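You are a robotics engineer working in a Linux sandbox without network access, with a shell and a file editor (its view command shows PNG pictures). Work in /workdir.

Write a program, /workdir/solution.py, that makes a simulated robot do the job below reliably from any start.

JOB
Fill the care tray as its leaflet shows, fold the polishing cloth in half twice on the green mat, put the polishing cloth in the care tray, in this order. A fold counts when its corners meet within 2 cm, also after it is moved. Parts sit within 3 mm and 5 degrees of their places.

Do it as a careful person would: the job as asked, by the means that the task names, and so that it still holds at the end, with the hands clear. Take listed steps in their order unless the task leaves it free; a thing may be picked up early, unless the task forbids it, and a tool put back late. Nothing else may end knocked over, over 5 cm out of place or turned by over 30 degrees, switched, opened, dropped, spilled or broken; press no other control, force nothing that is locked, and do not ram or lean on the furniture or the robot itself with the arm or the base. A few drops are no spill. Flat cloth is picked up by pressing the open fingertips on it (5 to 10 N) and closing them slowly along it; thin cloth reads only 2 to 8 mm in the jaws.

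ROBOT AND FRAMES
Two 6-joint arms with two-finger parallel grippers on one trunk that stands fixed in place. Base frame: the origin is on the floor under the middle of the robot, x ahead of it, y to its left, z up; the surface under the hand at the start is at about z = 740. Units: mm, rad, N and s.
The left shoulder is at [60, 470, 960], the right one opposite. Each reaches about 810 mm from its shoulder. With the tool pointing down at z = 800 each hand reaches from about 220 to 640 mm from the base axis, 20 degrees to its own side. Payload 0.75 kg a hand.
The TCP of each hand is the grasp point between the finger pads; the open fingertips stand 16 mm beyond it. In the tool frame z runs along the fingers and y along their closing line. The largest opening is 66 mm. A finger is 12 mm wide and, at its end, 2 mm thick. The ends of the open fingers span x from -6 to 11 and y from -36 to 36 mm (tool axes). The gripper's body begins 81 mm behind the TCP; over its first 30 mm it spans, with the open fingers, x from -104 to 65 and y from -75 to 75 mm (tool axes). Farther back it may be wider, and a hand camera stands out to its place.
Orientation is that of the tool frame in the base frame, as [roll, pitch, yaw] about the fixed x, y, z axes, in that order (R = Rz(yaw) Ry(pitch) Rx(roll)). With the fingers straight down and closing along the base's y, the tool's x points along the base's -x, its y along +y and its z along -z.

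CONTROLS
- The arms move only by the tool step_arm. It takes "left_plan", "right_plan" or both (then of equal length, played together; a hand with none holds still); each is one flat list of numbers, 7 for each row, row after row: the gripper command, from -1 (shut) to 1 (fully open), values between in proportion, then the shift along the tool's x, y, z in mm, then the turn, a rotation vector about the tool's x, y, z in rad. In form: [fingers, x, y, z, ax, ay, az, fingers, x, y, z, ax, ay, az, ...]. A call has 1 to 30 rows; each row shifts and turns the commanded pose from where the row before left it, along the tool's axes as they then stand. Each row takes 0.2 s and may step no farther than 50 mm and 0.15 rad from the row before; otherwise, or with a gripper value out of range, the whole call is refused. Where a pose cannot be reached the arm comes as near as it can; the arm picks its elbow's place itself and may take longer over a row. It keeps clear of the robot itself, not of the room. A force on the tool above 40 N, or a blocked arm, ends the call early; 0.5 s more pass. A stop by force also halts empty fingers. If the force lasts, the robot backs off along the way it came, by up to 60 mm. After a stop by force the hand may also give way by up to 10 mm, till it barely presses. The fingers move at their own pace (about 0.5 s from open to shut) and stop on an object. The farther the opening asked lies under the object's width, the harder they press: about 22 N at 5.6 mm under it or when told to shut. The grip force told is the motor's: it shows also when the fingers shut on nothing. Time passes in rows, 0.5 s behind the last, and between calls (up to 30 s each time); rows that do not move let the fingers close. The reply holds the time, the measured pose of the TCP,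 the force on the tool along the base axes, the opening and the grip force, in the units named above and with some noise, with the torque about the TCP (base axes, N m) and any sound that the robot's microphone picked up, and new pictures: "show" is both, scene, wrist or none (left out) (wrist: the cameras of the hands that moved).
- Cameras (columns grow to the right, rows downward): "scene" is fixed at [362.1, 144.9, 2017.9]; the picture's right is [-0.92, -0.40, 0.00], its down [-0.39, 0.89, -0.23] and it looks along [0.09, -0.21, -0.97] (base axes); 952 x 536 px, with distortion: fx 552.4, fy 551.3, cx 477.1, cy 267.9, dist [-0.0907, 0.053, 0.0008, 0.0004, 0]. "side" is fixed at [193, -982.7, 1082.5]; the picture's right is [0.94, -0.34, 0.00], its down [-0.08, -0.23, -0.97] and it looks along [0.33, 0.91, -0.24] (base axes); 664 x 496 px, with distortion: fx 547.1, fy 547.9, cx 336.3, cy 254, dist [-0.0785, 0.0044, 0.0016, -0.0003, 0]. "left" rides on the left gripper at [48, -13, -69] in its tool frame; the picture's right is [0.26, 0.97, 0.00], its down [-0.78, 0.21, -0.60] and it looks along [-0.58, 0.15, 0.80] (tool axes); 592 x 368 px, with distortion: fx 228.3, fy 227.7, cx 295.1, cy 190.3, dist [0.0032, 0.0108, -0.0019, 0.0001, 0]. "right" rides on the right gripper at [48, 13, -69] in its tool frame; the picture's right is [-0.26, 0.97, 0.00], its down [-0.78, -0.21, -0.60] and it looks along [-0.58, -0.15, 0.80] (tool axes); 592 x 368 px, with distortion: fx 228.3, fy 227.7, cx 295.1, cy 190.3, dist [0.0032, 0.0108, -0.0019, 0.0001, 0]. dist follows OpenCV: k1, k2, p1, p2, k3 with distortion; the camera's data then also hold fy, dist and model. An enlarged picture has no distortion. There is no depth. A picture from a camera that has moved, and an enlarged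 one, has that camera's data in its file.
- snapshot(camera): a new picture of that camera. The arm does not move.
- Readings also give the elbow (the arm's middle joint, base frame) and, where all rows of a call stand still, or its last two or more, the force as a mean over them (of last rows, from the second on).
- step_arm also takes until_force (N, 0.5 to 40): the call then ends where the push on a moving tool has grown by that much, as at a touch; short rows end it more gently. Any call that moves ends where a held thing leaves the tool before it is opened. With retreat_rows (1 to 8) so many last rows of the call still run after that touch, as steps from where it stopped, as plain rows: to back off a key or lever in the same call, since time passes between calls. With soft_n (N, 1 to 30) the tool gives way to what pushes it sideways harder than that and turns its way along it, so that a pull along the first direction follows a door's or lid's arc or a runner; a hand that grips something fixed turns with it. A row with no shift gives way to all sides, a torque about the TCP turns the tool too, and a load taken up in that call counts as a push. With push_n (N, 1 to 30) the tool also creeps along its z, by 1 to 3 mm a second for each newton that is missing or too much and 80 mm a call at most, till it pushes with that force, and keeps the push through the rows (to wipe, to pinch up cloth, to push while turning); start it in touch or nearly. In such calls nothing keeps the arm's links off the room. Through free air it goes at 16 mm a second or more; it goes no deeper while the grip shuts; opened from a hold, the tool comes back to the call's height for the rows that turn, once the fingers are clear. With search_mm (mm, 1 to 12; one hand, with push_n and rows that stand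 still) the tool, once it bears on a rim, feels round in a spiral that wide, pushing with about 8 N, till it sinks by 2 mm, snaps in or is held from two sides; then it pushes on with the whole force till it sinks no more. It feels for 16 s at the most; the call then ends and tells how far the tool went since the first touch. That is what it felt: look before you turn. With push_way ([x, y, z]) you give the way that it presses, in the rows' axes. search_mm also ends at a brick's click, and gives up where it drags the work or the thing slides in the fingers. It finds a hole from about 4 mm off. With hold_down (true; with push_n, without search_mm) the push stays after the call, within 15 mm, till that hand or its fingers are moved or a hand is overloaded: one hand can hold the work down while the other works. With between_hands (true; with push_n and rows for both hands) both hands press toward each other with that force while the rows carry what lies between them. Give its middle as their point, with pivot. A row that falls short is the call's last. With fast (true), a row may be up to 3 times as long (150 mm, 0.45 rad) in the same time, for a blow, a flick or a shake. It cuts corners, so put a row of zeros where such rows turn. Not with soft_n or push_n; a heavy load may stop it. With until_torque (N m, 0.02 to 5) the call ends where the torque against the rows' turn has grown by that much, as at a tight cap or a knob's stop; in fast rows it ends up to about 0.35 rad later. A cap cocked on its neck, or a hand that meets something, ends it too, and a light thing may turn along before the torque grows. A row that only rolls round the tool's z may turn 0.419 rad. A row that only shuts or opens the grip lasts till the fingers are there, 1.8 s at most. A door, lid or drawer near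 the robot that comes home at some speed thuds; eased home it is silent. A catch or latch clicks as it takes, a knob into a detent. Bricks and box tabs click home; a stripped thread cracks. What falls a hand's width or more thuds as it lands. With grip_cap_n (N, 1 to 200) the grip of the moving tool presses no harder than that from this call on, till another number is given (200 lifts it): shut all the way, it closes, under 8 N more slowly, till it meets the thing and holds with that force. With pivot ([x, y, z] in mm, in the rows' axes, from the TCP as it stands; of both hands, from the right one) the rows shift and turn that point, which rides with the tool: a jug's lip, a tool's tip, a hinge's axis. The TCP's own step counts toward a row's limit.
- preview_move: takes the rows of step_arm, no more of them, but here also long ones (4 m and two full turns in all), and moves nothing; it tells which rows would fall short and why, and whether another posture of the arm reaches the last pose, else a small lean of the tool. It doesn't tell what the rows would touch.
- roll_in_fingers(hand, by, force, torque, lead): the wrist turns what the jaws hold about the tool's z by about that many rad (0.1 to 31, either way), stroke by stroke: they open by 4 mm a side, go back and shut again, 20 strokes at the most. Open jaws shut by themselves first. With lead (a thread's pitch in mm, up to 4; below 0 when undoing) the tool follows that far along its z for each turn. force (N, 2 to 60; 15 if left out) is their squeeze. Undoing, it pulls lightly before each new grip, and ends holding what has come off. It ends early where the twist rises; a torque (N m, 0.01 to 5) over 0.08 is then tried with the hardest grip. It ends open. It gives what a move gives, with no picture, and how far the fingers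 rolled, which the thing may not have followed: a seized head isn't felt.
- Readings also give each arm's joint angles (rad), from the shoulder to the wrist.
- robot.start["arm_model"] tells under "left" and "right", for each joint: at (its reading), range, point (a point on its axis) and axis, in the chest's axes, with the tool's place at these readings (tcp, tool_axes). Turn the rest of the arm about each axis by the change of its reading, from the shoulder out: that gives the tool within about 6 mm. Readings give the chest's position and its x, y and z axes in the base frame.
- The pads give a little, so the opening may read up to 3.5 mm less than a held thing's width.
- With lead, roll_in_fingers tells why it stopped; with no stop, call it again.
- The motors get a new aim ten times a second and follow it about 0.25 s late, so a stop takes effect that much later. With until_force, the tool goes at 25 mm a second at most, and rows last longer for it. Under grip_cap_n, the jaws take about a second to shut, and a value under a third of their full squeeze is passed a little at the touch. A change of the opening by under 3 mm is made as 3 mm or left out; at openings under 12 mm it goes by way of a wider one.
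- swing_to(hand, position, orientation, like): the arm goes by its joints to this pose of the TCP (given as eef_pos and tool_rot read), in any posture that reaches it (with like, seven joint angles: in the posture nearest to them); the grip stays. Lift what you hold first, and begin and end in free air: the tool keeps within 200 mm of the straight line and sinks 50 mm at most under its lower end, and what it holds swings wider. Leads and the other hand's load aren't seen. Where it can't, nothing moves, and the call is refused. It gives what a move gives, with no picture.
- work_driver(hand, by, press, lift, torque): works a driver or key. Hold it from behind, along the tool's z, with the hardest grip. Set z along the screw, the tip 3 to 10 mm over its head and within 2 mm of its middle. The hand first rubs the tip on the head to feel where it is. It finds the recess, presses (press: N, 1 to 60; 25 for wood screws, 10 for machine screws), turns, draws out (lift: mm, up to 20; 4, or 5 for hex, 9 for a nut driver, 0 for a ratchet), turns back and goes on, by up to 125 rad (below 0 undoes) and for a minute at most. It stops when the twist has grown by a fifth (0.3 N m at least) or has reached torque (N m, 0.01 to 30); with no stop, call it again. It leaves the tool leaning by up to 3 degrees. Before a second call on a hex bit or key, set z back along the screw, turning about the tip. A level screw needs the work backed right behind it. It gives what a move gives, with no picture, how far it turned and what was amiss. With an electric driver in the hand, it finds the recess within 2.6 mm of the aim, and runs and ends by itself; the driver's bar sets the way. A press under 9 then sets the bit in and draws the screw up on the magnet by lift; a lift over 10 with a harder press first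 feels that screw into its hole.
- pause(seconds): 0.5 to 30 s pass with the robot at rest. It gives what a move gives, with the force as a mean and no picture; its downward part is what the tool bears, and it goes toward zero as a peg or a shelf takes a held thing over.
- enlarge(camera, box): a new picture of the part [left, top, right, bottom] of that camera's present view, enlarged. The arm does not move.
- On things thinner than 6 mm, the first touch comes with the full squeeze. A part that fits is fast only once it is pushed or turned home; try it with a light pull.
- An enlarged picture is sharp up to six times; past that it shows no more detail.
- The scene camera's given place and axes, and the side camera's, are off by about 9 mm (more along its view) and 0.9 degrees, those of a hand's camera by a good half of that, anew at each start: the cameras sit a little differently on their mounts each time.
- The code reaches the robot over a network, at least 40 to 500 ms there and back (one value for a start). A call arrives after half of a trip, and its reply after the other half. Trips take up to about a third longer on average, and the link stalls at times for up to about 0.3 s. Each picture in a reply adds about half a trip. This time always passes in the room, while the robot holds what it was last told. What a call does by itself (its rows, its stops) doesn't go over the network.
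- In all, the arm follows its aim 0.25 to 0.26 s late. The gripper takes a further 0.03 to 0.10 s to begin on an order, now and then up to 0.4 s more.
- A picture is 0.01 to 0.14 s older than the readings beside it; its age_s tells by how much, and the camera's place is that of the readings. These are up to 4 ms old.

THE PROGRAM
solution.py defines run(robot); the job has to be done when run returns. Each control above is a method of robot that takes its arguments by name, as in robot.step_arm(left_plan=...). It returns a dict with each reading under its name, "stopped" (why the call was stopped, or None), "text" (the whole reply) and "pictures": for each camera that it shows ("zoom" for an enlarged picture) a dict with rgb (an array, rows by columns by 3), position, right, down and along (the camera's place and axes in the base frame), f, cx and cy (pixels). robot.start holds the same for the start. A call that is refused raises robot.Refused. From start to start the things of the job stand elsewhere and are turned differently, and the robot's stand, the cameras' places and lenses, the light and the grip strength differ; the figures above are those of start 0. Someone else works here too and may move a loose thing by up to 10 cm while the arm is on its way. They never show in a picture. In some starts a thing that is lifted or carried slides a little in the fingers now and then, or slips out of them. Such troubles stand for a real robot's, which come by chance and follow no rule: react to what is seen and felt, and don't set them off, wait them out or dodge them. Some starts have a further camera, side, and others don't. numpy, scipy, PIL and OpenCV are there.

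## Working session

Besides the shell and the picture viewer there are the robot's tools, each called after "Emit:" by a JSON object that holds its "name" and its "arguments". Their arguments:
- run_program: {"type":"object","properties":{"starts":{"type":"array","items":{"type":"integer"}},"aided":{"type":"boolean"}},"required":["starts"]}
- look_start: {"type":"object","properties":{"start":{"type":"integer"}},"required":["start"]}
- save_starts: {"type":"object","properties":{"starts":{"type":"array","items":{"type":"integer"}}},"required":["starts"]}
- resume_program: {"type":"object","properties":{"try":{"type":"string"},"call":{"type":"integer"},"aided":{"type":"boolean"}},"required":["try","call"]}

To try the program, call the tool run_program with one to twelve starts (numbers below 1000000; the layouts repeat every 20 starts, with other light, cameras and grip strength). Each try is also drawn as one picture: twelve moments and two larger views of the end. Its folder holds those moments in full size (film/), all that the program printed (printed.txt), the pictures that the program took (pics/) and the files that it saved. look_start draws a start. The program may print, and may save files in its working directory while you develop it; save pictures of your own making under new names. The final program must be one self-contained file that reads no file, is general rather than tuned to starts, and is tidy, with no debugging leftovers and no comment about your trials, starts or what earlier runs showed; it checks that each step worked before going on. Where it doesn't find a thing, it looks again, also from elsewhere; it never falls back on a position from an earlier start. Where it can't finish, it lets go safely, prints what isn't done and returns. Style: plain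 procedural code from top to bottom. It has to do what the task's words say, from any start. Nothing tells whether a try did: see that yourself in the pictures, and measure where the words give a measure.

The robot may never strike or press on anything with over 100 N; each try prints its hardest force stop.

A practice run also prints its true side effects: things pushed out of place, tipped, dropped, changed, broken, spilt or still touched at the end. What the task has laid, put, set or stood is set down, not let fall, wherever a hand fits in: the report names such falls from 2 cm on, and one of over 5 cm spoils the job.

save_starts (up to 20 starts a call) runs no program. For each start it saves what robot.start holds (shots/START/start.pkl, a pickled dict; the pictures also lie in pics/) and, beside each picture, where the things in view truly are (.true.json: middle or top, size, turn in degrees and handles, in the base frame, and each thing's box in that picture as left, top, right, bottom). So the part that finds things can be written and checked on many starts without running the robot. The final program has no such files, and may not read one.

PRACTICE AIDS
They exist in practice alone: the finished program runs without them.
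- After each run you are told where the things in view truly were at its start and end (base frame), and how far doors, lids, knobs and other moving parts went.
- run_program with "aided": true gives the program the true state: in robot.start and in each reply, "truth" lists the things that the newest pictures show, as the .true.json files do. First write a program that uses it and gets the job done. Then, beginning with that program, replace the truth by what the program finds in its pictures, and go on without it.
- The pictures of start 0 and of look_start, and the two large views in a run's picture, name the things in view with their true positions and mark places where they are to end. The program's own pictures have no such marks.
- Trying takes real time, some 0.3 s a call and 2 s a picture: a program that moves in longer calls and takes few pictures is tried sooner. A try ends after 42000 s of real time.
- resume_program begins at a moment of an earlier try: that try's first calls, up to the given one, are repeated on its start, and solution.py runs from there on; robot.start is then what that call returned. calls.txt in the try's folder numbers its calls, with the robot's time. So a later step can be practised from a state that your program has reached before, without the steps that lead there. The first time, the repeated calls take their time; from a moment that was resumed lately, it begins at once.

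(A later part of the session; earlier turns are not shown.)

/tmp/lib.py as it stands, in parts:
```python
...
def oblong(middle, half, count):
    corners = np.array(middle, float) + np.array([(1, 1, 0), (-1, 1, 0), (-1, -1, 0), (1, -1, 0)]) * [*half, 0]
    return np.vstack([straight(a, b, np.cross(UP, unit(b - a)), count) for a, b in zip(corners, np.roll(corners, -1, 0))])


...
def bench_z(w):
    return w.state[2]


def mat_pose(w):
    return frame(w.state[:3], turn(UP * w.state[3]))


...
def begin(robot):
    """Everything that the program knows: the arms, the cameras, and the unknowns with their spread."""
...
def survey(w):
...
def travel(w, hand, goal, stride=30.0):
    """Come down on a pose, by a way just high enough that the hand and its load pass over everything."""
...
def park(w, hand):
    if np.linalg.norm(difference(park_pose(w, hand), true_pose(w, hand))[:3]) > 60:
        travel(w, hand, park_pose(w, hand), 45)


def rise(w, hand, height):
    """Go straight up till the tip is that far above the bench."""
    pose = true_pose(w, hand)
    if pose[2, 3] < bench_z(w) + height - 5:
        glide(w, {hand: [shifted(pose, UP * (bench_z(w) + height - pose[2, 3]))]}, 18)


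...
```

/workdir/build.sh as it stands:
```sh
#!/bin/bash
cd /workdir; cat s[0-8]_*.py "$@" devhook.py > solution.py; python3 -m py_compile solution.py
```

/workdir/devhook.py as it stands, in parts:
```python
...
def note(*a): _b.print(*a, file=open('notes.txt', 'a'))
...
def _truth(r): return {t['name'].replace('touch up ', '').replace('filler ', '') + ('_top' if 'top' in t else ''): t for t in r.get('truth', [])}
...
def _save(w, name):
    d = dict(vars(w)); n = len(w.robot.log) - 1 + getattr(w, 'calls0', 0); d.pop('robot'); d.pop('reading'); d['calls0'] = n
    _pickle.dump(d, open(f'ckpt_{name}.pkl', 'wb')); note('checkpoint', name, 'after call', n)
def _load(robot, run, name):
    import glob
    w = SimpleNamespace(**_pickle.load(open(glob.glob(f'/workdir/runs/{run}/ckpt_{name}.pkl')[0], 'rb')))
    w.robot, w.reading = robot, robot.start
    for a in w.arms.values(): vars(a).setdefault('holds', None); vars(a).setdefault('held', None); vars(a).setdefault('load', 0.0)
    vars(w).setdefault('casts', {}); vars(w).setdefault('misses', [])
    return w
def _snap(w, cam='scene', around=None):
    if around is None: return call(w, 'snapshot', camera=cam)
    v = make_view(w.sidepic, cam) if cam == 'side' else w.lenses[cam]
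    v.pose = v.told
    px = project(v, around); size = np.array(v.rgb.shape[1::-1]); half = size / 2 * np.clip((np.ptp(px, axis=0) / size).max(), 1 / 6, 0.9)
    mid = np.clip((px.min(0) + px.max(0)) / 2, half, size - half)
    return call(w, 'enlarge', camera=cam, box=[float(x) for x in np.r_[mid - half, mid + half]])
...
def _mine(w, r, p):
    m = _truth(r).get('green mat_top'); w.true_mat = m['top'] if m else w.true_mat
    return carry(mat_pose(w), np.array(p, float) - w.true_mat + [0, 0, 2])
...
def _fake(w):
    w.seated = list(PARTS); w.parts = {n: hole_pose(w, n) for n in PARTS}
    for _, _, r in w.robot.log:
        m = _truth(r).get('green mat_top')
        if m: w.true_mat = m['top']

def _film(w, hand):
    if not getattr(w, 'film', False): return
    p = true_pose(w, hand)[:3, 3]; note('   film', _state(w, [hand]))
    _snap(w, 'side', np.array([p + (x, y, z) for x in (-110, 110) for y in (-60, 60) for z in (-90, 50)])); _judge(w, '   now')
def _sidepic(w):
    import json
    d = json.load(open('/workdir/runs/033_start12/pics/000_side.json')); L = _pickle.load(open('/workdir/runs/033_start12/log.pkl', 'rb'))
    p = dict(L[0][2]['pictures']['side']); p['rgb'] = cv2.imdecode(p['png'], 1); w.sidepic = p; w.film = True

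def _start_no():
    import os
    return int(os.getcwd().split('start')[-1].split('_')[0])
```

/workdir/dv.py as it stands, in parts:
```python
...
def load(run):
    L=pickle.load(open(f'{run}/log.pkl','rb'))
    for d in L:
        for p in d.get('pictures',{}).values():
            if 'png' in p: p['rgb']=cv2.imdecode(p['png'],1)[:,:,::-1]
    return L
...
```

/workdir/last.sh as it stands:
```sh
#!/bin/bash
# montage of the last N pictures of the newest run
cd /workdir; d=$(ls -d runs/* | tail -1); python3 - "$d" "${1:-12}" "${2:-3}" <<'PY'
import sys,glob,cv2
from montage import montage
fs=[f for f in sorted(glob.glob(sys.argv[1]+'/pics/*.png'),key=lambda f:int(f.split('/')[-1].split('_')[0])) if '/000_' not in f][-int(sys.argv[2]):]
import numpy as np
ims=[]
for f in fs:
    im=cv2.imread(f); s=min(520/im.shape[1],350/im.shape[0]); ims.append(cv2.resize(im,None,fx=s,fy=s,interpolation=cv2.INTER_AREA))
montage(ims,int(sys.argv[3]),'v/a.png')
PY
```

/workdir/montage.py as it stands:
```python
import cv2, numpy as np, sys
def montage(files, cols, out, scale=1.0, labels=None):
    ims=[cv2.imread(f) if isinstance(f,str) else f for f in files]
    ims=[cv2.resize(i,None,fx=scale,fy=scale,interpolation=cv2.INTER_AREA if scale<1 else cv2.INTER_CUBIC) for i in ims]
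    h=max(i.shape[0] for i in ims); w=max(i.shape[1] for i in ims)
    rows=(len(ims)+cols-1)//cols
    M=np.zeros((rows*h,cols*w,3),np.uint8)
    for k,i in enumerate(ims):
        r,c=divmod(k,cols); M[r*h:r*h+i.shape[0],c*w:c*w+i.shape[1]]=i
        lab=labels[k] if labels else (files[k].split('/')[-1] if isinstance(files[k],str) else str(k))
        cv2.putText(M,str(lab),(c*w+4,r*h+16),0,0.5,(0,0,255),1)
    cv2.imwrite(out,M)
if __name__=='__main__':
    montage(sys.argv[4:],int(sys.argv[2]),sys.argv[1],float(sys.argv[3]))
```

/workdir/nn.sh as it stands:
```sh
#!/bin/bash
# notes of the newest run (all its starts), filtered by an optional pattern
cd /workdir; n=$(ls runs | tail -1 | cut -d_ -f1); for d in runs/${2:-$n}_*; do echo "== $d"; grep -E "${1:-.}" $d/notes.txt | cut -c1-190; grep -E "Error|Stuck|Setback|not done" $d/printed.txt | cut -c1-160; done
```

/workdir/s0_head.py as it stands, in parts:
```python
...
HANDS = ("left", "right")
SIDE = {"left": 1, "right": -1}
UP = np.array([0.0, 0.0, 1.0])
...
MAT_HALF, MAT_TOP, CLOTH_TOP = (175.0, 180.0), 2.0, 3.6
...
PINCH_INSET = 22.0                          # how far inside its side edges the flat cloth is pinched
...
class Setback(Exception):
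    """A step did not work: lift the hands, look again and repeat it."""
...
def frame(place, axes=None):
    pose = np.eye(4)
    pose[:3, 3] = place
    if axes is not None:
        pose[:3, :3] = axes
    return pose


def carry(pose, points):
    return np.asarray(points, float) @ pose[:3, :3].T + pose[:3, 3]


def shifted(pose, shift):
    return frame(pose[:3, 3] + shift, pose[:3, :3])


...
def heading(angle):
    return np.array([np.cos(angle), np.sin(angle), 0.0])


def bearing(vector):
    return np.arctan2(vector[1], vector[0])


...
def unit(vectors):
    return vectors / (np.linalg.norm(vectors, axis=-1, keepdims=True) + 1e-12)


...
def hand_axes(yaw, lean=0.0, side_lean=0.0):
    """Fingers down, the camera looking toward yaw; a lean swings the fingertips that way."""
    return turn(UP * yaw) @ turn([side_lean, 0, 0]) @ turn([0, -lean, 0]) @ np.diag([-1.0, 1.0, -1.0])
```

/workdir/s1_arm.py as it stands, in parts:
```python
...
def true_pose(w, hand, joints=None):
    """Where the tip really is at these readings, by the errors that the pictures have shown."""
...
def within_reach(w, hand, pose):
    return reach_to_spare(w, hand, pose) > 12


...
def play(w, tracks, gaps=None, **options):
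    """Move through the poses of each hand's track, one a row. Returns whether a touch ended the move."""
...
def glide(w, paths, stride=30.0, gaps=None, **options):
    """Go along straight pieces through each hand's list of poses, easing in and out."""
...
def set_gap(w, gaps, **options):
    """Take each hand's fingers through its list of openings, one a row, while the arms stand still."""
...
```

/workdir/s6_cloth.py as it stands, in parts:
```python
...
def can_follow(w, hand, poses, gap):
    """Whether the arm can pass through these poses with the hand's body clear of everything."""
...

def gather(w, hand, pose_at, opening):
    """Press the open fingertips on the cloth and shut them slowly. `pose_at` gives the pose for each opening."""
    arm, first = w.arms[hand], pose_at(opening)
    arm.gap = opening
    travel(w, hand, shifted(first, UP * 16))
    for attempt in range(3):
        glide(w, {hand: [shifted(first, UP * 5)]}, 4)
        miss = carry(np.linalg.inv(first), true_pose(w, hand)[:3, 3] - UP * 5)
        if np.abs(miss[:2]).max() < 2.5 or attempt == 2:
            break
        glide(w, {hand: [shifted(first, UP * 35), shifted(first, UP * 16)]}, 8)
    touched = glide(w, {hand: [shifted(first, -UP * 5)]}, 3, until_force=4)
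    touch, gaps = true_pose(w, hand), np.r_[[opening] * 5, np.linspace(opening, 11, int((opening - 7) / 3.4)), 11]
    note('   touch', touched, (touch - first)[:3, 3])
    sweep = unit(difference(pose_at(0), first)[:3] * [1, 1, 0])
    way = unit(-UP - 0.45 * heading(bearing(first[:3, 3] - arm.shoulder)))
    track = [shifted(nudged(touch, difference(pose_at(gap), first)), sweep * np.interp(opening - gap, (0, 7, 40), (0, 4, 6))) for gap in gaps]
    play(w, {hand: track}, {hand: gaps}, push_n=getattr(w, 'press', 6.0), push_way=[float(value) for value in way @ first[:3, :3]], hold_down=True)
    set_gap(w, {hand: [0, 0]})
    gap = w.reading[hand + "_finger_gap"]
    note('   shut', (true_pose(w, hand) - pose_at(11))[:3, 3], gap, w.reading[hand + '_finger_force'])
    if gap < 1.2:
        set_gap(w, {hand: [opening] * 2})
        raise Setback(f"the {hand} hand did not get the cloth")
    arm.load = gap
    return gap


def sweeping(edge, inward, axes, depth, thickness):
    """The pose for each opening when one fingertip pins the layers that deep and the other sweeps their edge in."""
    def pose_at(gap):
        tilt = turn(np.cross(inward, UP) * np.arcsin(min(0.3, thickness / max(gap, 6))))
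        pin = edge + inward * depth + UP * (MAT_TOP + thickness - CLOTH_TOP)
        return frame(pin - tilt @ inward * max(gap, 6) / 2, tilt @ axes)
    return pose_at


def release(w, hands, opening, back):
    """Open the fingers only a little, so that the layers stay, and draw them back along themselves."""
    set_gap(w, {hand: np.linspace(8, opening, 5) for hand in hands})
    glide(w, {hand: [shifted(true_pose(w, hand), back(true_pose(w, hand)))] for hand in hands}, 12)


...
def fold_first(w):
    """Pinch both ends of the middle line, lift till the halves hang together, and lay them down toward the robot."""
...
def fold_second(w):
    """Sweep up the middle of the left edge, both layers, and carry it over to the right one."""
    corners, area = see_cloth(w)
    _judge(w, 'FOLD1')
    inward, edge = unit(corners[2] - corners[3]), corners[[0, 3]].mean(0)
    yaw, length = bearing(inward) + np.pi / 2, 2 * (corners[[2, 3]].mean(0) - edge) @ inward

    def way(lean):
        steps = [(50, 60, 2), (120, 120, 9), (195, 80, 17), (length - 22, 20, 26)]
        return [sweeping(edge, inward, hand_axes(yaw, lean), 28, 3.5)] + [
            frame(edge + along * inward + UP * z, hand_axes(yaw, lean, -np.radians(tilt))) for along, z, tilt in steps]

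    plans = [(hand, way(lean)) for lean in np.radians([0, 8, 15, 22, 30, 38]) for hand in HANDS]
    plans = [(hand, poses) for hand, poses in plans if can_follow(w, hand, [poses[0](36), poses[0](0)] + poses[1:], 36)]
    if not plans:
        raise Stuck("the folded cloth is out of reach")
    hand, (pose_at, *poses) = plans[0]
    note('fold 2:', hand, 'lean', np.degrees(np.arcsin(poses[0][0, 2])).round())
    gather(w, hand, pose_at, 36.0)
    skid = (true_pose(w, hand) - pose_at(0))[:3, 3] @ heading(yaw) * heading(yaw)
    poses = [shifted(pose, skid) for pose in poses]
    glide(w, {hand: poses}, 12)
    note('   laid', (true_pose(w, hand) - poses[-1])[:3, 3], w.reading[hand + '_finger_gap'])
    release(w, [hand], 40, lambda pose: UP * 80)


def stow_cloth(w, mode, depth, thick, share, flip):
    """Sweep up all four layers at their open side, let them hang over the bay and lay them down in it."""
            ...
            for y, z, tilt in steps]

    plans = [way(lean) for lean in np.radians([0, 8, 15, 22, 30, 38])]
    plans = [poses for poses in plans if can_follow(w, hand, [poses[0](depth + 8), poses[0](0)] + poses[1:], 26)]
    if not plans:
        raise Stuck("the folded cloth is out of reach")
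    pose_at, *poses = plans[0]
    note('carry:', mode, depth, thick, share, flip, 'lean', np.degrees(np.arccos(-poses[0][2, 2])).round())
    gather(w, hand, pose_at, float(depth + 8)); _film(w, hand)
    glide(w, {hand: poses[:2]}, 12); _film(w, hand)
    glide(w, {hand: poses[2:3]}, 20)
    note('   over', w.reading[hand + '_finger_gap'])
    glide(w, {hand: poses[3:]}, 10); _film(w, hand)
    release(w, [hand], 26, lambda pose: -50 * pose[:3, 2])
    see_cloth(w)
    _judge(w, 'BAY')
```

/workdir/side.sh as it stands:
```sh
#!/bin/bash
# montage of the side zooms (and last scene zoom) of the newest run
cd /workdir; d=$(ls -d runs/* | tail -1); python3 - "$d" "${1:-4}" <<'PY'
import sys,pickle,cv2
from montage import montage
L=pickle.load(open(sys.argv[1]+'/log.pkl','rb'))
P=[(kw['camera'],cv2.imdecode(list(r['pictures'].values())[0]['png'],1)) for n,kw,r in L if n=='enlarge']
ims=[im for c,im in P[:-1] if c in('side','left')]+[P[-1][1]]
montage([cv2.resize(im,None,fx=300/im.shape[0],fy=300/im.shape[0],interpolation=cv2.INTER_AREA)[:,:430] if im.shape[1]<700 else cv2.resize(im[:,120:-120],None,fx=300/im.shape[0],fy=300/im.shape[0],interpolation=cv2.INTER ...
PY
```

Emit:
{"name": "resume_program", "arguments": {"try": "033_start12", "call": 50}}

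```text
start 12: the program ran to its end; ended at 166 s after 41 calls; force stops 0; side effects: none; picture: runs/042_start12/film.png
truly, at the start (base frame, mm): polish tin middle [421.0, 244.0, 758.0], turned 155.0 degrees; oil bottle middle [331.0, 229.0, 784.0], turned -67.0 degrees; wax brush middle [479.0, 377.0, 781.0], turned -111.0 degrees; beech touch up pen middle [500.0, 220.0, 792.0], turned -90.0 degrees; white touch up pen middle [500.0, 300.0, 792.0], turned -90.0 degrees; beech filler stick middle [665.0, 277.0, 770.0], turned -81.0 degrees; white filler stick middle [698.0, 192.0, 770.0], turned -148.0 degrees; polishing cloth middle [475.0, -19.0, 744.0], its own corners [[323.0, 108.0, 743.0], [340.0, -169.0, 743.0], [626.0, -137.0, 743.0], [611.0, 118.0, 743.0]], 94% lying open; green mat top [470.0, -15.0, 742.0], turned -90.0 degrees; care tray top [526.0, -320.0, 744.0], turned -90.0 degrees; care tray middle [470.0, -320.0, 755.0], turned -90.0 degrees; small drawer box middle [570.0, 580.0, 762.0], turned -90.0 degrees
truly, at the end (base frame, mm): polish tin middle [421.0, 244.0, 758.0], turned 155.0 degrees; oil bottle middle [331.0, 229.0, 784.0], turned -67.0 degrees; wax brush middle [479.0, 377.0, 781.0], turned -111.0 degrees; beech touch up pen middle [500.0, 220.0, 792.0], turned -90.0 degrees; white touch up pen middle [500.0, 300.0, 792.0], turned -90.0 degrees; beech filler stick middle [665.0, 277.0, 770.0], turned -81.0 degrees; white filler stick middle [698.0, 192.0, 770.0], turned -148.0 degrees; polishing cloth middle [475.0, -19.0, 744.0], its own corners [[323.0, 108.0, 743.0], [340.0, -169.0, 743.0], [626.0, -137.0, 743.0], [611.0, 118.0, 743.0]], 94% lying open; green mat top [470.0, -15.0, 742.0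], turned -90.0 degrees; care tray top [526.0, -320.0, 744.0], turned -90.0 degrees; riser side middle [365.0, -630.0, 780.0], turned 90.0 degrees; riser divider middle [435.0, -630.0, 780.0], turned 90.0 degrees; riser side middle [505.0, -630.0, 780.0], turned 90.0 degrees; care tray middle [470.0, -320.0, 755.0], turned -90.0 degrees; small drawer box middle [570.0, 580.0, 762.0], turned -90.0 degrees
cpu 0.1
```

```bash
cd /workdir && ./nn.sh
```

```text
== runs/042_start12
[20, 20] -> 20.2/0.2 20.2/0.1 (1.1s) | [0, 0] -> 0.0/18.4 0.0/18.2 (1.3s) | [0, 0] -> 0.0/17.8 0.0/18.7 (1.1s)
[14, 14] -> 14.0/0.0 14.0/0.0 (1.3s) | [0, 0] -> 0.0/18.3 0.0/18.5 (1.2s) | [0, 0] -> 0.0/17.9 0.0/17.8 (1.1s)
[11, 11] -> 11.2/0.0 11.2/0.0 (1.3s) | [0, 0] -> 0.0/17.7 0.0/17.7 (1.3s) | [0, 0] -> 0.0/17.5 0.0/18.0 (1.1s)
[8, 8] -> 7.9/0.0 7.9/0.1 (1.3s) | [0, 0] -> 0.0/17.4 0.0/18.0 (1.3s) | [0, 0] -> 0.0/17.9 0.0/18.4 (1.1s)
[5, 5] -> 6.1/0.1 6.1/0.1 (1.4s) | [0, 0] -> 0.0/18.2 0.0/18.6 (1.2s) | [0, 0] -> 0.0/18.0 0.0/18.1 (1.1s)
[2.5, 2.5] -> 2.2/0.0 2.2/0.1 (1.3s) | [0, 0] -> 0.0/18.2 0.0/18.2 (1.1s) | [0, 0] -> 0.0/18.2 0.0/18.2 (1.1s)
13 -> 0.0/18.1 0.0/18.2 (3.4s) | [0, 0] -> 0.0/18.1 0.0/18.3 (1.0s) | [3.2, 0.0, 0.0] -> 0.0/18.4 0.0/18.4 (1.7s)
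18 -> 0.7/0.1 0.7/0.1 (5.5s) | [0, 0] -> 0.7/0.1 0.7/0.1 (1.1s) | [3.2, 0.0, 0.0] -> 0.0/18.5 0.0/18.8 (1.3s)
26 -> 0.0/17.9 0.0/16.2 (6.9s) | [0, 0] -> 0.0/18.5 0.0/16.4 (1.1s) | [3.2, 0.0, 0.0] -> 0.0/18.6 0.0/18.0 (1.4s)
[11, 11] -> 11.2/0.0 11.2/0.1 (1.3s) [0, 0] -> 0.0/0.0 0.0/4.5 (1.4s) [0, 0] -> 0.0/0.1 0.0/4.3 (1.0s) [0, 0] -> 0.0/0.1 0.0/4.7 (1.2s)
```

```bash
cd /workdir && python3 - <<'E'
s=open('s6_cloth.py').read()
s=s.replace(""", hold_down=True)
    set_gap(w, {hand: [0, 0]})
""",""")
    set_gap(w, {hand: [0, 0, 0]})
    if w.reading[hand + "_finger_force"] < 18:
        note('   reshut', w.reading[hand + '_finger_gap'], w.reading[hand + '_finger_force'])
        set_gap(w, {hand: [6, 0, 0, 0]})
""")
s=s.replace("    glide(w, {hand: poses}, 12)\n","    glide(w, {hand: poses[:1]}, 12)\n    glide(w, {hand: poses[1:3]}, 12)\n    glide(w, {hand: poses[3:]}, 12)\n")
s=s.replace("    release(w, [hand], 40, lambda pose: UP * 80)","    _film(w, hand)\n    release(w, [hand], 40, lambda pose: UP * 80)")
open('s6_cloth.py','w').write(s)
E
cat > q2.py <<'E'
def run(robot):
    w = _load(robot, '033_start12', 'survey')
    fold_first(w); _save(w, 'fold1'); _sidepic(w)
    fold_second(w); _save(w, 'fold2')
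    stow_cloth(w, 'side', 36, 8, 0.3, True)
E
./build.sh q2.py
```

```text
(no output)
```

Emit:
{"name": "resume_program", "arguments": {"try": "033_start12", "call": 50, "aided": true}}

```text
start 12: the program ran to its end; ended at 262 s after 60 calls; force stops 0; side effects: none; picture: runs/043_start12/film.png
truly, at the start (base frame, mm): polish tin middle [421.0, 244.0, 758.0], turned 155.0 degrees; oil bottle middle [331.0, 229.0, 784.0], turned -67.0 degrees; wax brush middle [479.0, 377.0, 781.0], turned -111.0 degrees; beech touch up pen middle [500.0, 220.0, 792.0], turned -90.0 degrees; white touch up pen middle [500.0, 300.0, 792.0], turned -90.0 degrees; beech filler stick middle [665.0, 277.0, 770.0], turned -81.0 degrees; white filler stick middle [698.0, 192.0, 770.0], turned -148.0 degrees; polishing cloth middle [475.0, -19.0, 744.0], its own corners [[323.0, 108.0, 743.0], [340.0, -169.0, 743.0], [626.0, -137.0, 743.0], [611.0, 118.0, 743.0]], 94% lying open; green mat top [470.0, -15.0, 742.0], turned -90.0 degrees; care tray top [526.0, -320.0, 744.0], turned -90.0 degrees; care tray middle [470.0, -320.0, 755.0], turned -90.0 degrees; small drawer box middle [570.0, 580.0, 762.0], turned -90.0 degrees
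truly, at the end (base frame, mm): polish tin middle [421.0, 244.0, 758.0], turned 155.0 degrees; oil bottle middle [331.0, 229.0, 784.0], turned -67.0 degrees; wax brush middle [479.0, 377.0, 781.0], turned -111.0 degrees; beech touch up pen middle [500.0, 220.0, 792.0], turned -90.0 degrees; white touch up pen middle [500.0, 300.0, 792.0], turned -90.0 degrees; beech filler stick middle [665.0, 277.0, 770.0], turned -81.0 degrees; white filler stick middle [698.0, 192.0, 770.0], turned -148.0 degrees; polishing cloth middle [522.0, -343.0, 753.0], its own corners [[574.0, -320.0, 746.0], [618.0, -366.0, 746.0], [587.0, -250.0, 745.0], [542.0, -316.0, 748.0]], 26% lying open; green mat top [470.0, -15.0, 742.0], turned -90.0 degrees; care tray top [526.0, -320.0, 744.0], turned -90.0 degrees; riser side middle [365.0, -630.0, 780.0], turned 90.0 degrees; riser divider middle [435.0, -630.0, 780.0], turned 90.0 degrees; riser side middle [505.0, -630.0, 780.0], turned 90.0 degrees; care tray middle [470.0, -320.0, 755.0], turned -90.0 degrees; small drawer box middle [570.0, 580.0, 762.0], turned -90.0 degrees
cpu 2.9
```

```bash
cd /workdir && ./nn.sh; ./side.sh 3
```

```text
== runs/043_start12
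   cloth [[-149, 121], [-131, -154], [155, -122], [140, 134]] area 776
fold 1: shift 20 leans [16, 16, 16, 16] half 126.9
   touch True [0.61 0.06 2.95]
   reshut 4.3 6.0
   shut [-2.79 -2.89  2.85] 2.5 22.8
   touch True [-0.14 -1.08  2.91]
   reshut 4.0 4.8
   shut [-1.95  2.51  2.41] 2.2 22.8
   hang 245.5 [2.2, 23.2, 2.2, 23.1]
   HANG near, far [119, 147, 119, 110]
checkpoint fold1 after call 74
   cloth [[-166, 156], [-157, -128], [-32, -140], [-8, 148]] area 433
FOLD1 gaps 34 18 [-30, 15, 0] [1, 18, 0] top 769.0
fold 2: left lean 8.0
   touch True [ 1.59 -2.87  2.74]
   shut [ 5.93 -4.93  3.  ] 2.5 23.0
   laid [-0.05 -1.27 -0.05] 1.4
   film l: p[ 372.1 -130.4  763.3] F[-3.5  6.   1.9] gap 1.4 23.5
   now worst 179 from FR: NR [1, 20, 0] NL [36, 176, 0] FL [-36, 78, 3] top 776.0
checkpoint fold2 after call 89
   cloth [[-161, 10], [-159, -127], [-32, -143], [2, 34]] area 253
FOLD2 worst 179 from FR: NR [1, 21, 0] NL [36, 176, 0] FL [-35, 82, 3] top 776.0
carry: side 36 8 0.3 True lean 0.0
   touch True [ 0.91 -0.15  1.95]
   !! 47 stopped in row 16 (right hand): the held thing left the tool; the commanded pose is now the measured one
   reshut 3.6 4.9
   shut [-2.07  0.2  -0.87] 2.9 20.8
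   film r: p[ 406.  -127.5  747.2] F[1.6 0.5 0. ] gap 2.9 20.8
   now worst 173 from FR: NR [9, 13, 1] NL [48, 167, 1] FL [-30, 74, 3] top 776.0
   film r: p[414.6 -93.3 918.7] F[ 0.1 -0.6 -3. ] gap 2.9 20.7
   now worst 197 from FR: NR [17, -26, -179] NL [39, 74, -179] FL [-41, 33, -50] top 929.0
   over 2.9
   film r: p[ 555.  -283.8  758.6] F[-4.8 -3.7  0.9] gap 2.9 20.2
   now worst 90 from FR: NR [34, -75, -27] NL [-9, -29, -27] FL [-40, -25, -25] top 781.0
   cloth [[-1, -265], [-20, -388], [118, -404], [116, -237]] area 200
BAY worst 120 from FR: NR [30, -116, 1] NL [-13, -70, 1] FL [-45, -66, 3] top 779.0
   hull in bay [[-55.0, 44.0], [-84.0, -69.0], [85.0, -58.0], [63.0, 70.0]]
```

View /workdir/v/a.png

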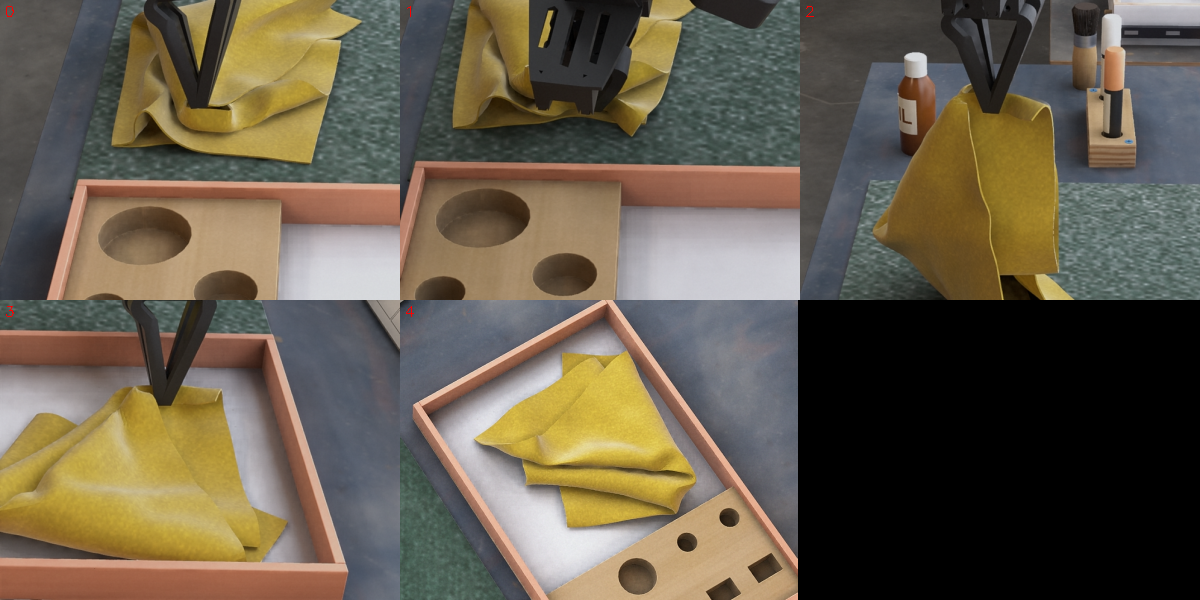

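```bash
cd /workdir
cat >> devhook.py <<'E'
def _own(w):
    r = _snap(w, 'scene', carry(mat_pose(w), oblong((-60, 0, 0), (140, 200), 2)[:, 0])); c = _truth(r).get('polishing cloth')
    return _mine(w, r, c['own_corners'])
E
cat > q3.py <<'E'
def drag(w, moves, force=4.0):
    poses = {}
    for hand, (spot, shift) in moves.items():
        for lean in (16, 24, 32, 40):
            poses[hand] = frame([*spot[:2], bench_z(w) + 5], hand_axes(bearing(spot - w.arms[hand].shoulder), np.radians(lean)))
            if within_reach(w, hand, shifted(poses[hand], shift)) and within_reach(w, hand, poses[hand]): break
        w.arms[hand].gap = 3.0
        travel(w, hand, shifted(poses[hand], UP * 16))
        glide(w, {hand: [shifted(poses[hand], UP * 6)]}, 4)
        glide(w, {hand: [shifted(poses[hand], -UP * 5)]}, 3, until_force=3)
    start = {hand: true_pose(w, hand) for hand in moves}
    n = 2 + int(max(np.linalg.norm(shift) for _, shift in moves.values()) / 3)
    shares = np.r_[0, 0, 0, np.linspace(0, 1, n), 1]
    play(w, {hand: [shifted(start[hand], share * moves[hand][1]) for share in shares] for hand in moves}, push_n=force)
    note('  went', [(true_pose(w, h) - start[h])[:3, 3].round(1).tolist() for h in moves], [w.reading[h + '_force'] for h in moves])
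    glide(w, {hand: [shifted(true_pose(w, hand), UP * 40)] for hand in moves}, 12)

def run(robot):
    w = _load(robot, '043_start12', 'fold1')
    C = _own(w); note(C[:, :2].round().tolist())
    for k in range(3):
        moves = {hand: (C[top] + (-30, -SIDE[hand] * 30, 0), (C[low] - C[top]) * [1, 1, 0]) for hand, top, low in (('left', 3, 0), ('right', 2, 1))}
        note('want', [m[1][:2].round().tolist() for m in moves.values()])
        drag(w, moves)
        for hand in HANDS: park(w, hand)
        D = _own(w); note('  moved NL NR FR FL', (D - C)[:, :2].round().tolist()); C = D
E
./build.sh q3.py
```

```text
(no output)
```

Emit:
{"name": "resume_program", "arguments": {"try": "043_start12", "call": 74, "aided": true}}

```text
start 12: the program ran to its end; ended at 263 s after 34 calls; force stops 0; side effects: none; picture: runs/044_start12/film.png
truly, at the start (base frame, mm): polish tin middle [421.0, 244.0, 758.0], turned 155.0 degrees; oil bottle middle [331.0, 229.0, 784.0], turned -67.0 degrees; wax brush middle [479.0, 377.0, 781.0], turned -111.0 degrees; beech touch up pen middle [500.0, 220.0, 792.0], turned -90.0 degrees; white touch up pen middle [500.0, 300.0, 792.0], turned -90.0 degrees; beech filler stick middle [665.0, 277.0, 770.0], turned -81.0 degrees; white filler stick middle [698.0, 192.0, 770.0], turned -148.0 degrees; polishing cloth middle [475.0, -19.0, 744.0], its own corners [[323.0, 108.0, 743.0], [340.0, -169.0, 743.0], [626.0, -137.0, 743.0], [611.0, 118.0, 743.0]], 94% lying open; green mat top [470.0, -15.0, 742.0], turned -90.0 degrees; care tray top [526.0, -320.0, 744.0], turned -90.0 degrees; care tray middle [470.0, -320.0, 755.0], turned -90.0 degrees; small drawer box middle [570.0, 580.0, 762.0],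 turned -90.0 degrees
truly, at the end (base frame, mm): polish tin middle [421.0, 244.0, 758.0], turned 155.0 degrees; oil bottle middle [331.0, 229.0, 784.0], turned -67.0 degrees; wax brush middle [479.0, 377.0, 781.0], turned -111.0 degrees; beech touch up pen middle [500.0, 220.0, 792.0], turned -90.0 degrees; white touch up pen middle [500.0, 300.0, 792.0], turned -90.0 degrees; beech filler stick middle [665.0, 277.0, 770.0], turned -81.0 degrees; white filler stick middle [698.0, 192.0, 770.0], turned -148.0 degrees; polishing cloth middle [371.0, 5.0, 745.0], its own corners [[422.0, 155.0, 743.0], [442.0, -133.0, 743.0], [446.0, -136.0, 745.0], [431.0, 152.0, 743.0]], 50% lying open; green mat top [470.0, -15.0, 742.0], turned -90.0 degrees; care tray top [526.0, -320.0, 744.0], turned -90.0 degrees; riser side middle [365.0, -630.0, 780.0], turned 90.0 degrees; riser divider middle [435.0, -630.0, 780.0], turned 90.0 degrees; riser side middle [505.0, -630.0, 780.0], turned 90.0 degrees; care tray middle [470.0, -320.0, 755.0], turned -90.0 degrees; small drawer box middle [570.0, 580.0, 762.0], turned -90.0 degrees
cpu 1.6
```

```bash
cd /workdir && ./nn.sh; ./last.sh 4 2
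```

```text
== runs/044_start12
[[439.0, 143.0], [444.0, -142.0], [443.0, -160.0], [469.0, 128.0]]
want [[-30.0, 15.0], [1.0, 18.0]]
  went [[-15.4, 9.4, -0.6], [7.0, 16.2, 0.3]] [[6.5, -4.0, 7.3], [-1.9, -3.4, 4.8]]
  moved NL NR FR FL [[-11.0, 7.0], [2.0, 4.0], [11.0, 18.0], [-27.0, 17.0]]
want [[-14.0, 5.0], [-8.0, 4.0]]
  went [[-2.6, 1.4, -0.3], [2.2, 1.9, -0.4]] [[4.7, -3.7, 4.2], [2.3, -1.5, 7.1]]
  moved NL NR FR FL [[0.0, 0.0], [0.0, 0.0], [4.0, 6.0], [-10.0, 6.0]]
want [[-4.0, -1.0], [-12.0, -2.0]]
  went [[2.2, -2.3, -0.3], [-3.0, -1.4, -0.2]] [[-1.0, 1.4, 4.8], [4.3, 2.3, 5.7]]
  moved NL NR FR FL [[0.0, 0.0], [0.0, 0.0], [-8.0, -5.0], [5.0, -4.0]]
```

View /workdir/v/a.png

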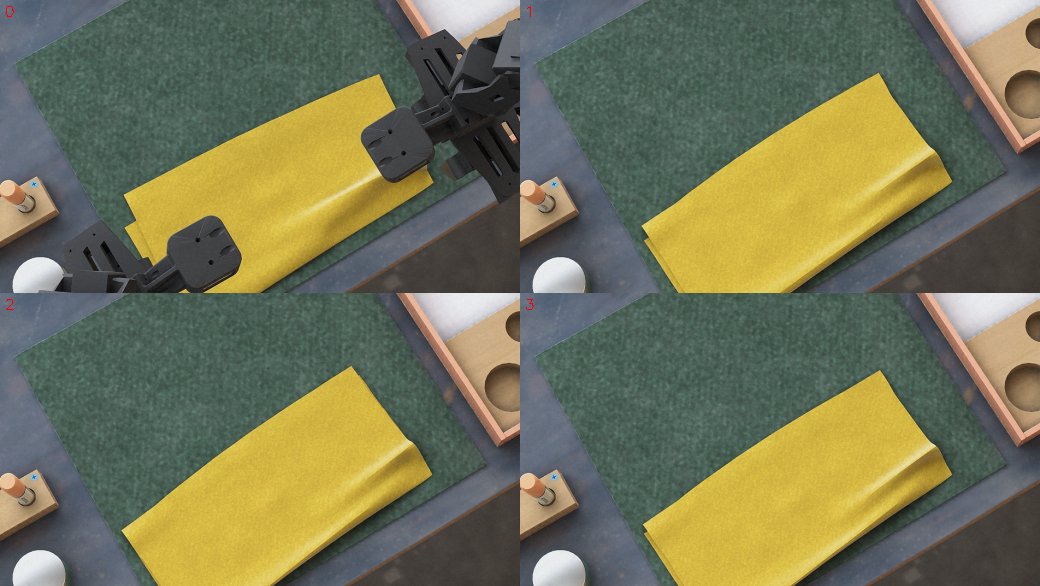

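```bash
cd /workdir && cat dd.py | head -60; python3 - <<'E'
import pickle,cv2,numpy as np
from montage import montage
ims=[]
for run in ('041','043'):
    L=pickle.load(open(f'runs/{run}_start12/log.pkl','rb'))
    Z=[(i,cv2.imdecode(r['pictures']['zoom']['png'],1)) for i,(n,kw,r) in enumerate(L) if n=='enlarge' and kw['camera']=='scene']
    print([(i,z.shape) for i,z in Z])
    ims+= [Z[2][1]] if run=='043' else [Z[2][1],Z[4][1]]
g=[cv2.cvtColor(im,cv2.COLOR_BGR2GRAY).astype(np.float32) for im in ims]
out=[]
for im,x in zip(ims,g):
    h=cv2.GaussianBlur(x,(0,0),1.0)/cv2.GaussianBlur(x,(0,0),5)
    out+=[im[:,200:760],cv2.cvtColor(np.clip(128+1200*(h-1),0,255).astype(np.uint8),cv2.COLOR_GRAY2BGR)[:,200:760]]
montage([out[0],out[2],out[4],out[1],out[3],out[5]],3,'v/a.png')
E
```

```text
# offline access to recorded runs
from replay import *
import subprocess, copy
from types import SimpleNamespace
subprocess.run('cd /workdir; (cat s[0-8]_*.py; echo "def run(robot): pass"; cat devhook.py) > /tmp/lib.py', shell=True)
S = module('/tmp/lib.py')
STARTS=(1,3,4,5,7,8,13,15,16,18)
def world(run, name):
    w = SimpleNamespace(**pickle.load(open(f'/workdir/runs/{run}/ckpt_{name}.pkl','rb'))); w.log=pickle.load(open(f'/workdir/runs/{run}/log.pkl','rb')); return w
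def view_of(w, k):
    name, kw, r = w.log[k]; r = unpack(r); cam = kw['camera']
    if 'left_eef_pos' in r: w.reading = r
    else: w.reading = next(x[2] for x in w.log[k::-1] if 'left_eef_pos' in x[2])
    v = S.make_view(list(r['pictures'].values())[0], cam)
    if cam != 'scene': v.joints = S.read_joints(w, cam)
    S.place_view(w, v)
    if cam != 'scene':
        for b in S.finger_blocks(w.reading[cam + '_finger_gap']): S.hide(v, S.carry(v.pose @ np.linalg.inv(w.arms[cam].lens), b), int(2 + v.focal[0] / 200))
    return v
def true_parts(w):
    T = {}
    for x in w.log: T.update(S._truth(x[2]))
    w.true_mat = T['green mat_top']['top']; P = {}
    for n, s in S.PARTS.items():
        if n in T:
            p = S._mine(w, {}, T[n]['centre']) - S.UP * s['height'] / 2; p[2] = S.bench_z(w) + (4 if 'pen' in n else 0)
            P[n] = S.frame(p, S.turn(S.UP * (np.radians(T[n]['yaw'] + 90) + w.state[3])))
    P['stand'] = S.frame([*((P['beech pen'] + P['white pen'])[:2, 3] / 2), S.bench_z(w)], S.turn(S.UP * w.state[3]))
    return P
def overlay(w, v, name, pose, size=260, mark=True):
    o = S.visible_outline(w, v, name, pose); px = S.project(v, S.carry(pose, o[:, 0]))
    c = (px.min(0) + px.max(0)) / 2; k = size / (np.ptp(px, axis=0).max() + 24)
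    M = np.array([[k, 0, size / 2 - k * c[0]], [0, k, size / 2 - k * c[1]]])
    im = cv2.warpAffine(bgr(v), M, (size, size), flags=cv2.INTER_CUBIC)
    return draw(im, px * k + M[:, 2], (0, 255, 0), 0.8) if mark else im
OLD=['polish tin','oil bottle','wax brush','beech pen','white pen','beech stick','white stick']

def scatter(P,size=(480,340),lim=2):
    im=np.full((size[1],size[0],3),255,np.uint8); lo,hi=P[:,:2].min(0),P[:,:2].max(0); pad=(hi-lo)*.06+1e-6; lo,hi=lo-pad,hi+pad
    f=lambda x,y:(int((x-lo[0])/(hi[0]-lo[0])*size[0]),int((hi[1]-y)/(hi[1]-lo[1])*size[1]))
    for k in (0,1):
        st=min([s for s in (.1,.2,.5,1,2,5,10,20,50) if (hi[k]-lo[k])/s<10])
        for t in np.arange(np.ceil(lo[k]/st),hi[k]/st)*st:
            a,b=(f(t,lo[1]),f(t,hi[1])) if k==0 else (f(lo[0],t),f(hi[0],t)); cv2.line(im,a,b,(215,215,215)); cv2.putText(im,f'{t:.1f}',(a[0]+1,a[1]-3),0,.38,(0,0,0))
    for x,y,c in P:
        c=np.clip(c/lim,-1,1); cv2.circle(im,f(x,y),2,(int(127-127*c),int(160*(1-abs(c))),int(127+127*c)),-1)
    return im
[(2, (537, 952, 3)), (16, (537, 952, 3)), (24, (537, 952, 3)), (35, (537, 952, 3)), (36, (537, 952, 3)), (52, (537, 952, 3))]
[(2, (537, 952, 3)), (20, (537, 952, 3)), (28, (537, 952, 3)), (42, (537, 952, 3)), (43, (537, 952, 3)), (60, (537, 952, 3))]
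```

View /workdir/v/a.png

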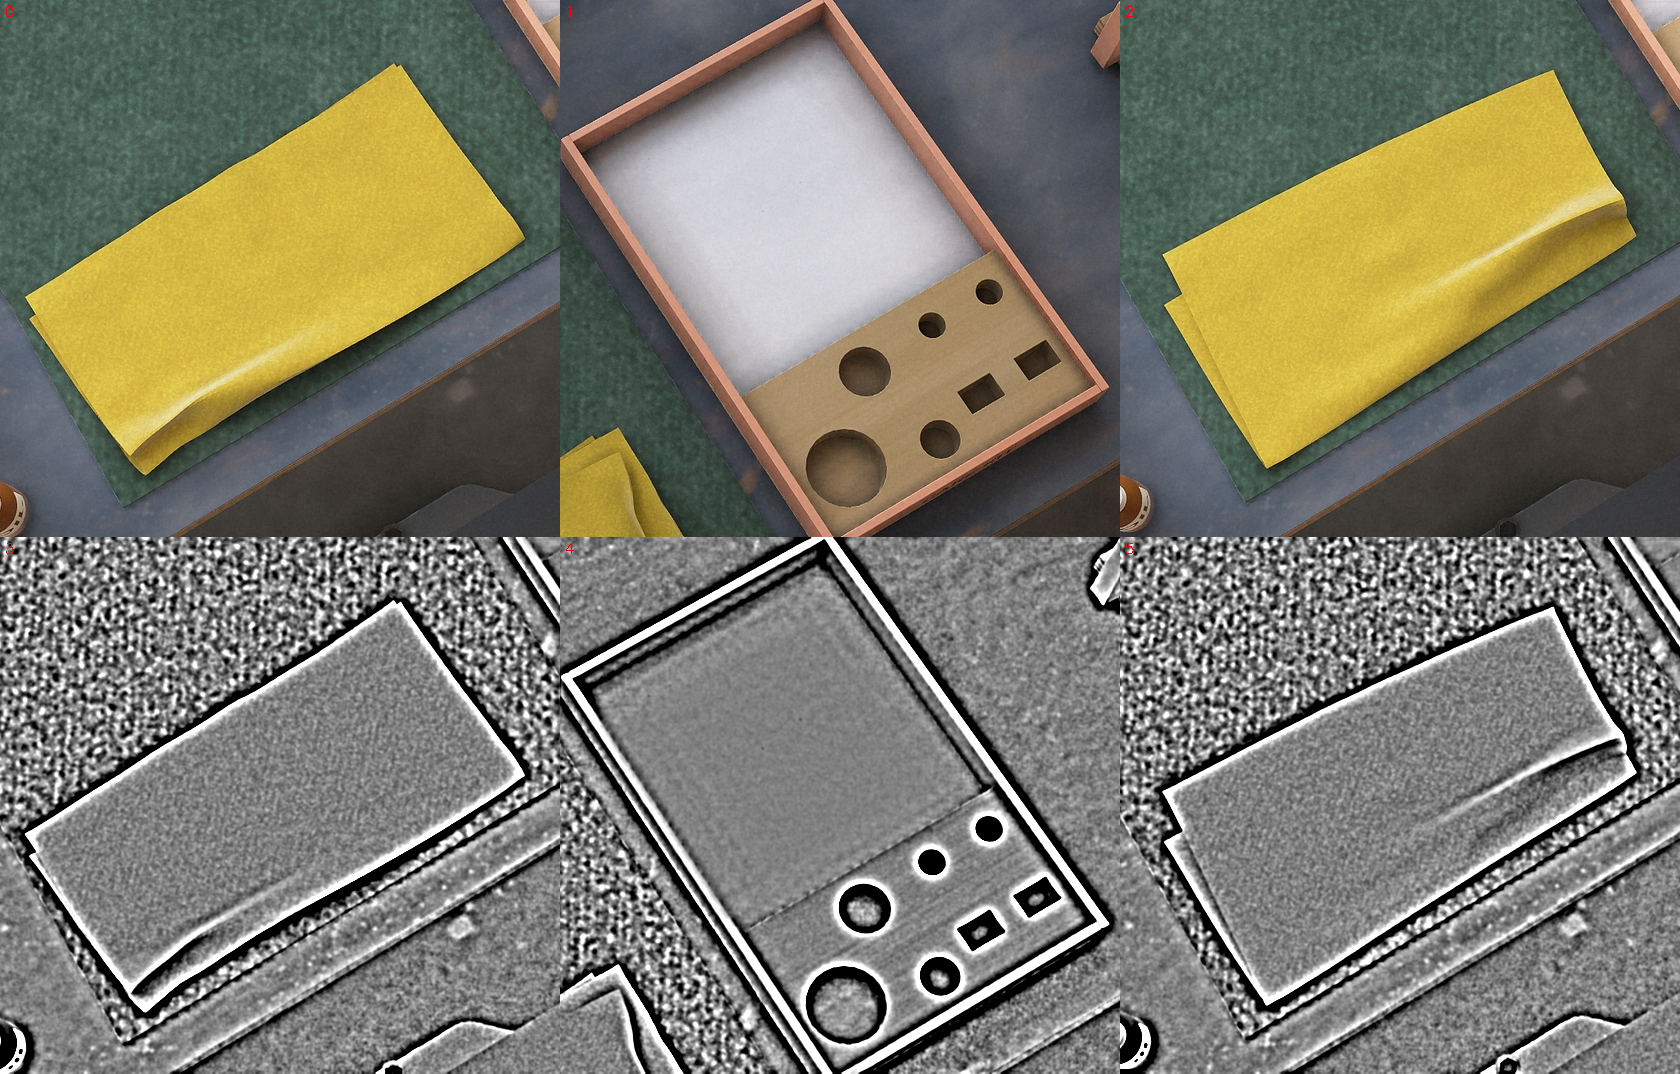

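```bash
cd /workdir
python3 - <<'E'
s=open('s6_cloth.py').read()
s=s.replace('''def sweeping(edge''','''def drag(w, moves):
    """Press shut fingertips on the cloth and slide them. `moves` gives each hand's spot and shift."""
    for hand, (spot, shift) in moves.items():
        poses = (frame([*spot[:2], bench_z(w) + CLOTH_TOP], hand_axes(bearing(spot - w.arms[hand].shoulder), lean))
                 for lean in np.radians([10, 18, 26, 34, 42]))
        pose = next((pose for pose in poses if can_follow(w, hand, [pose, shifted(pose, shift)], 4)), None)
        if pose is None:
            raise Setback(f"the {hand} hand cannot reach that part of the cloth")
        w.arms[hand].gap = 4.0
        travel(w, hand, shifted(pose, UP * 16))
        glide(w, {hand: [shifted(pose, UP * 6)]}, 4)
        glide(w, {hand: [shifted(pose, -UP * 5)]}, 3, until_force=3)
    starts = {hand: true_pose(w, hand) for hand in moves}
    count = 2 + int(max(np.linalg.norm(shift) for _, shift in moves.values()) / 6)
    way = np.mean([press_way(w, hand, pose) for hand, pose in starts.items()], axis=0)
    play(w, {hand: [shifted(starts[hand], share * moves[hand][1]) for share in np.r_[0, 0, np.linspace(0, 1, count), 1]] for hand in moves},
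         push_n=4.0, push_way=[float(value) for value in way])
    glide(w, {hand: [shifted(true_pose(w, hand), UP * 40)] for hand in moves}, 12)


def sweeping(edge''')
s=s.replace('''def gather(w, hand''','''def press_way(w, hand, pose):
    """The way to press, in the hand's axes: down and a little toward the shoulder, or the soft arm would skid outward."""
    return unit(-UP - 0.45 * heading(bearing(pose[:3, 3] - w.arms[hand].shoulder))) @ pose[:3, :3]


def gather(w, hand''')
s=s.replace("    way = unit(-UP - 0.45 * heading(bearing(first[:3, 3] - arm.shoulder)))\n","")
s=s.replace("push_way=[float(value) for value in way @ first[:3, :3]])","push_way=[float(value) for value in press_way(w, hand, first)])")
s=s.replace("np.linspace(opening, 11, int((opening - 7) / 3.4)), 11]","np.linspace(opening, 8, int((opening - 4) / 3.4)), 0, 0]")
s=s.replace("""    set_gap(w, {hand: [0, 0, 0]})
    if w.reading""","""    if w.reading""")
s=s.replace("pose_at(11))[:3, 3]","pose_at(0))[:3, 3]")
open('s6_cloth.py','w').write(s)
E
cat > q4.py <<'E'
SETS = [(32, 12), (44, 8), (56, 6), (38, 10), (48, 12), (62, 10)]
def run(robot):
    w = begin(robot)
    survey(w); _fake(w); _save(w, 'survey')
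    home = _own(w)
    for k in range(6):
        opening, w.press = SETS[(k + _start_no()) % 6]
        C = _own(w); out = []
        across = unit(C[[0, 3]].mean(0) - C[[1, 2]].mean(0)); grips = {}
        for hand, n, f in (('left', 0, 3), ('right', 1, 2)):
            side = SIDE[hand]; along = unit(C[f] - C[n]); inward = side * np.cross(along, UP)
            spot = (C[n] + C[f]) / 2 + inward * PINCH_INSET; spot[2] = bench_z(w) + CLOTH_TOP
            pose = next(p for p in (frame(spot, hand_axes(bearing(inward), np.radians(l))) for l in range(16, 50, 4)) if within_reach(w, hand, p))
            try: gather(w, hand, lambda gap: pose, float(opening)); ok = True
            except Setback: ok = False
            grips[hand] = (n, f, along, ok, np.degrees(np.arccos(-pose[2, 2])))
        glide(w, {h: [shifted(true_pose(w, h), UP * 12)] for h in HANDS}, 6) if True else 0
        D = _own(w)
        for hand, (n, f, along, ok, lean) in grips.items():
            t = true_pose(w, hand)[:3, 3]; a, b = (t - D[n]) @ along, (D[f] - t) @ along
            note(f"PINCH {opening} {w.press} {hand[0]} lean {lean:.0f} len {np.linalg.norm(C[f] - C[n]):.0f} gap {w.reading[hand + '_finger_gap']} near {a:.0f} far {b:.0f} m {b - a:.0f} took {288 - a - b:.0f} ok {ok}")
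        set_gap(w, {h: [20, 40, 40] for h in HANDS})
        for h in HANDS: rise(w, h, 70)
        for pair in ((0, 1), (3, 2)):
            D = _own(w); c = D.mean(0); moves = {}
            for hand, i in zip(HANDS, pair):
                spot = D[i] + (np.sign(c - D[i]) * (45 if i > 1 else 25, 25, 0)); want = (home[i] - D[i]) * [1, 1, 0]
                moves[hand] = (spot, want + np.array([4 if i > 1 else -4, 0, 0]))
            try: drag(w, moves)
            except Setback as e: note('DRAG', e)
        for h in HANDS: rise(w, h, 120)
E
./build.sh q4.py
```

```text
(no output)
```

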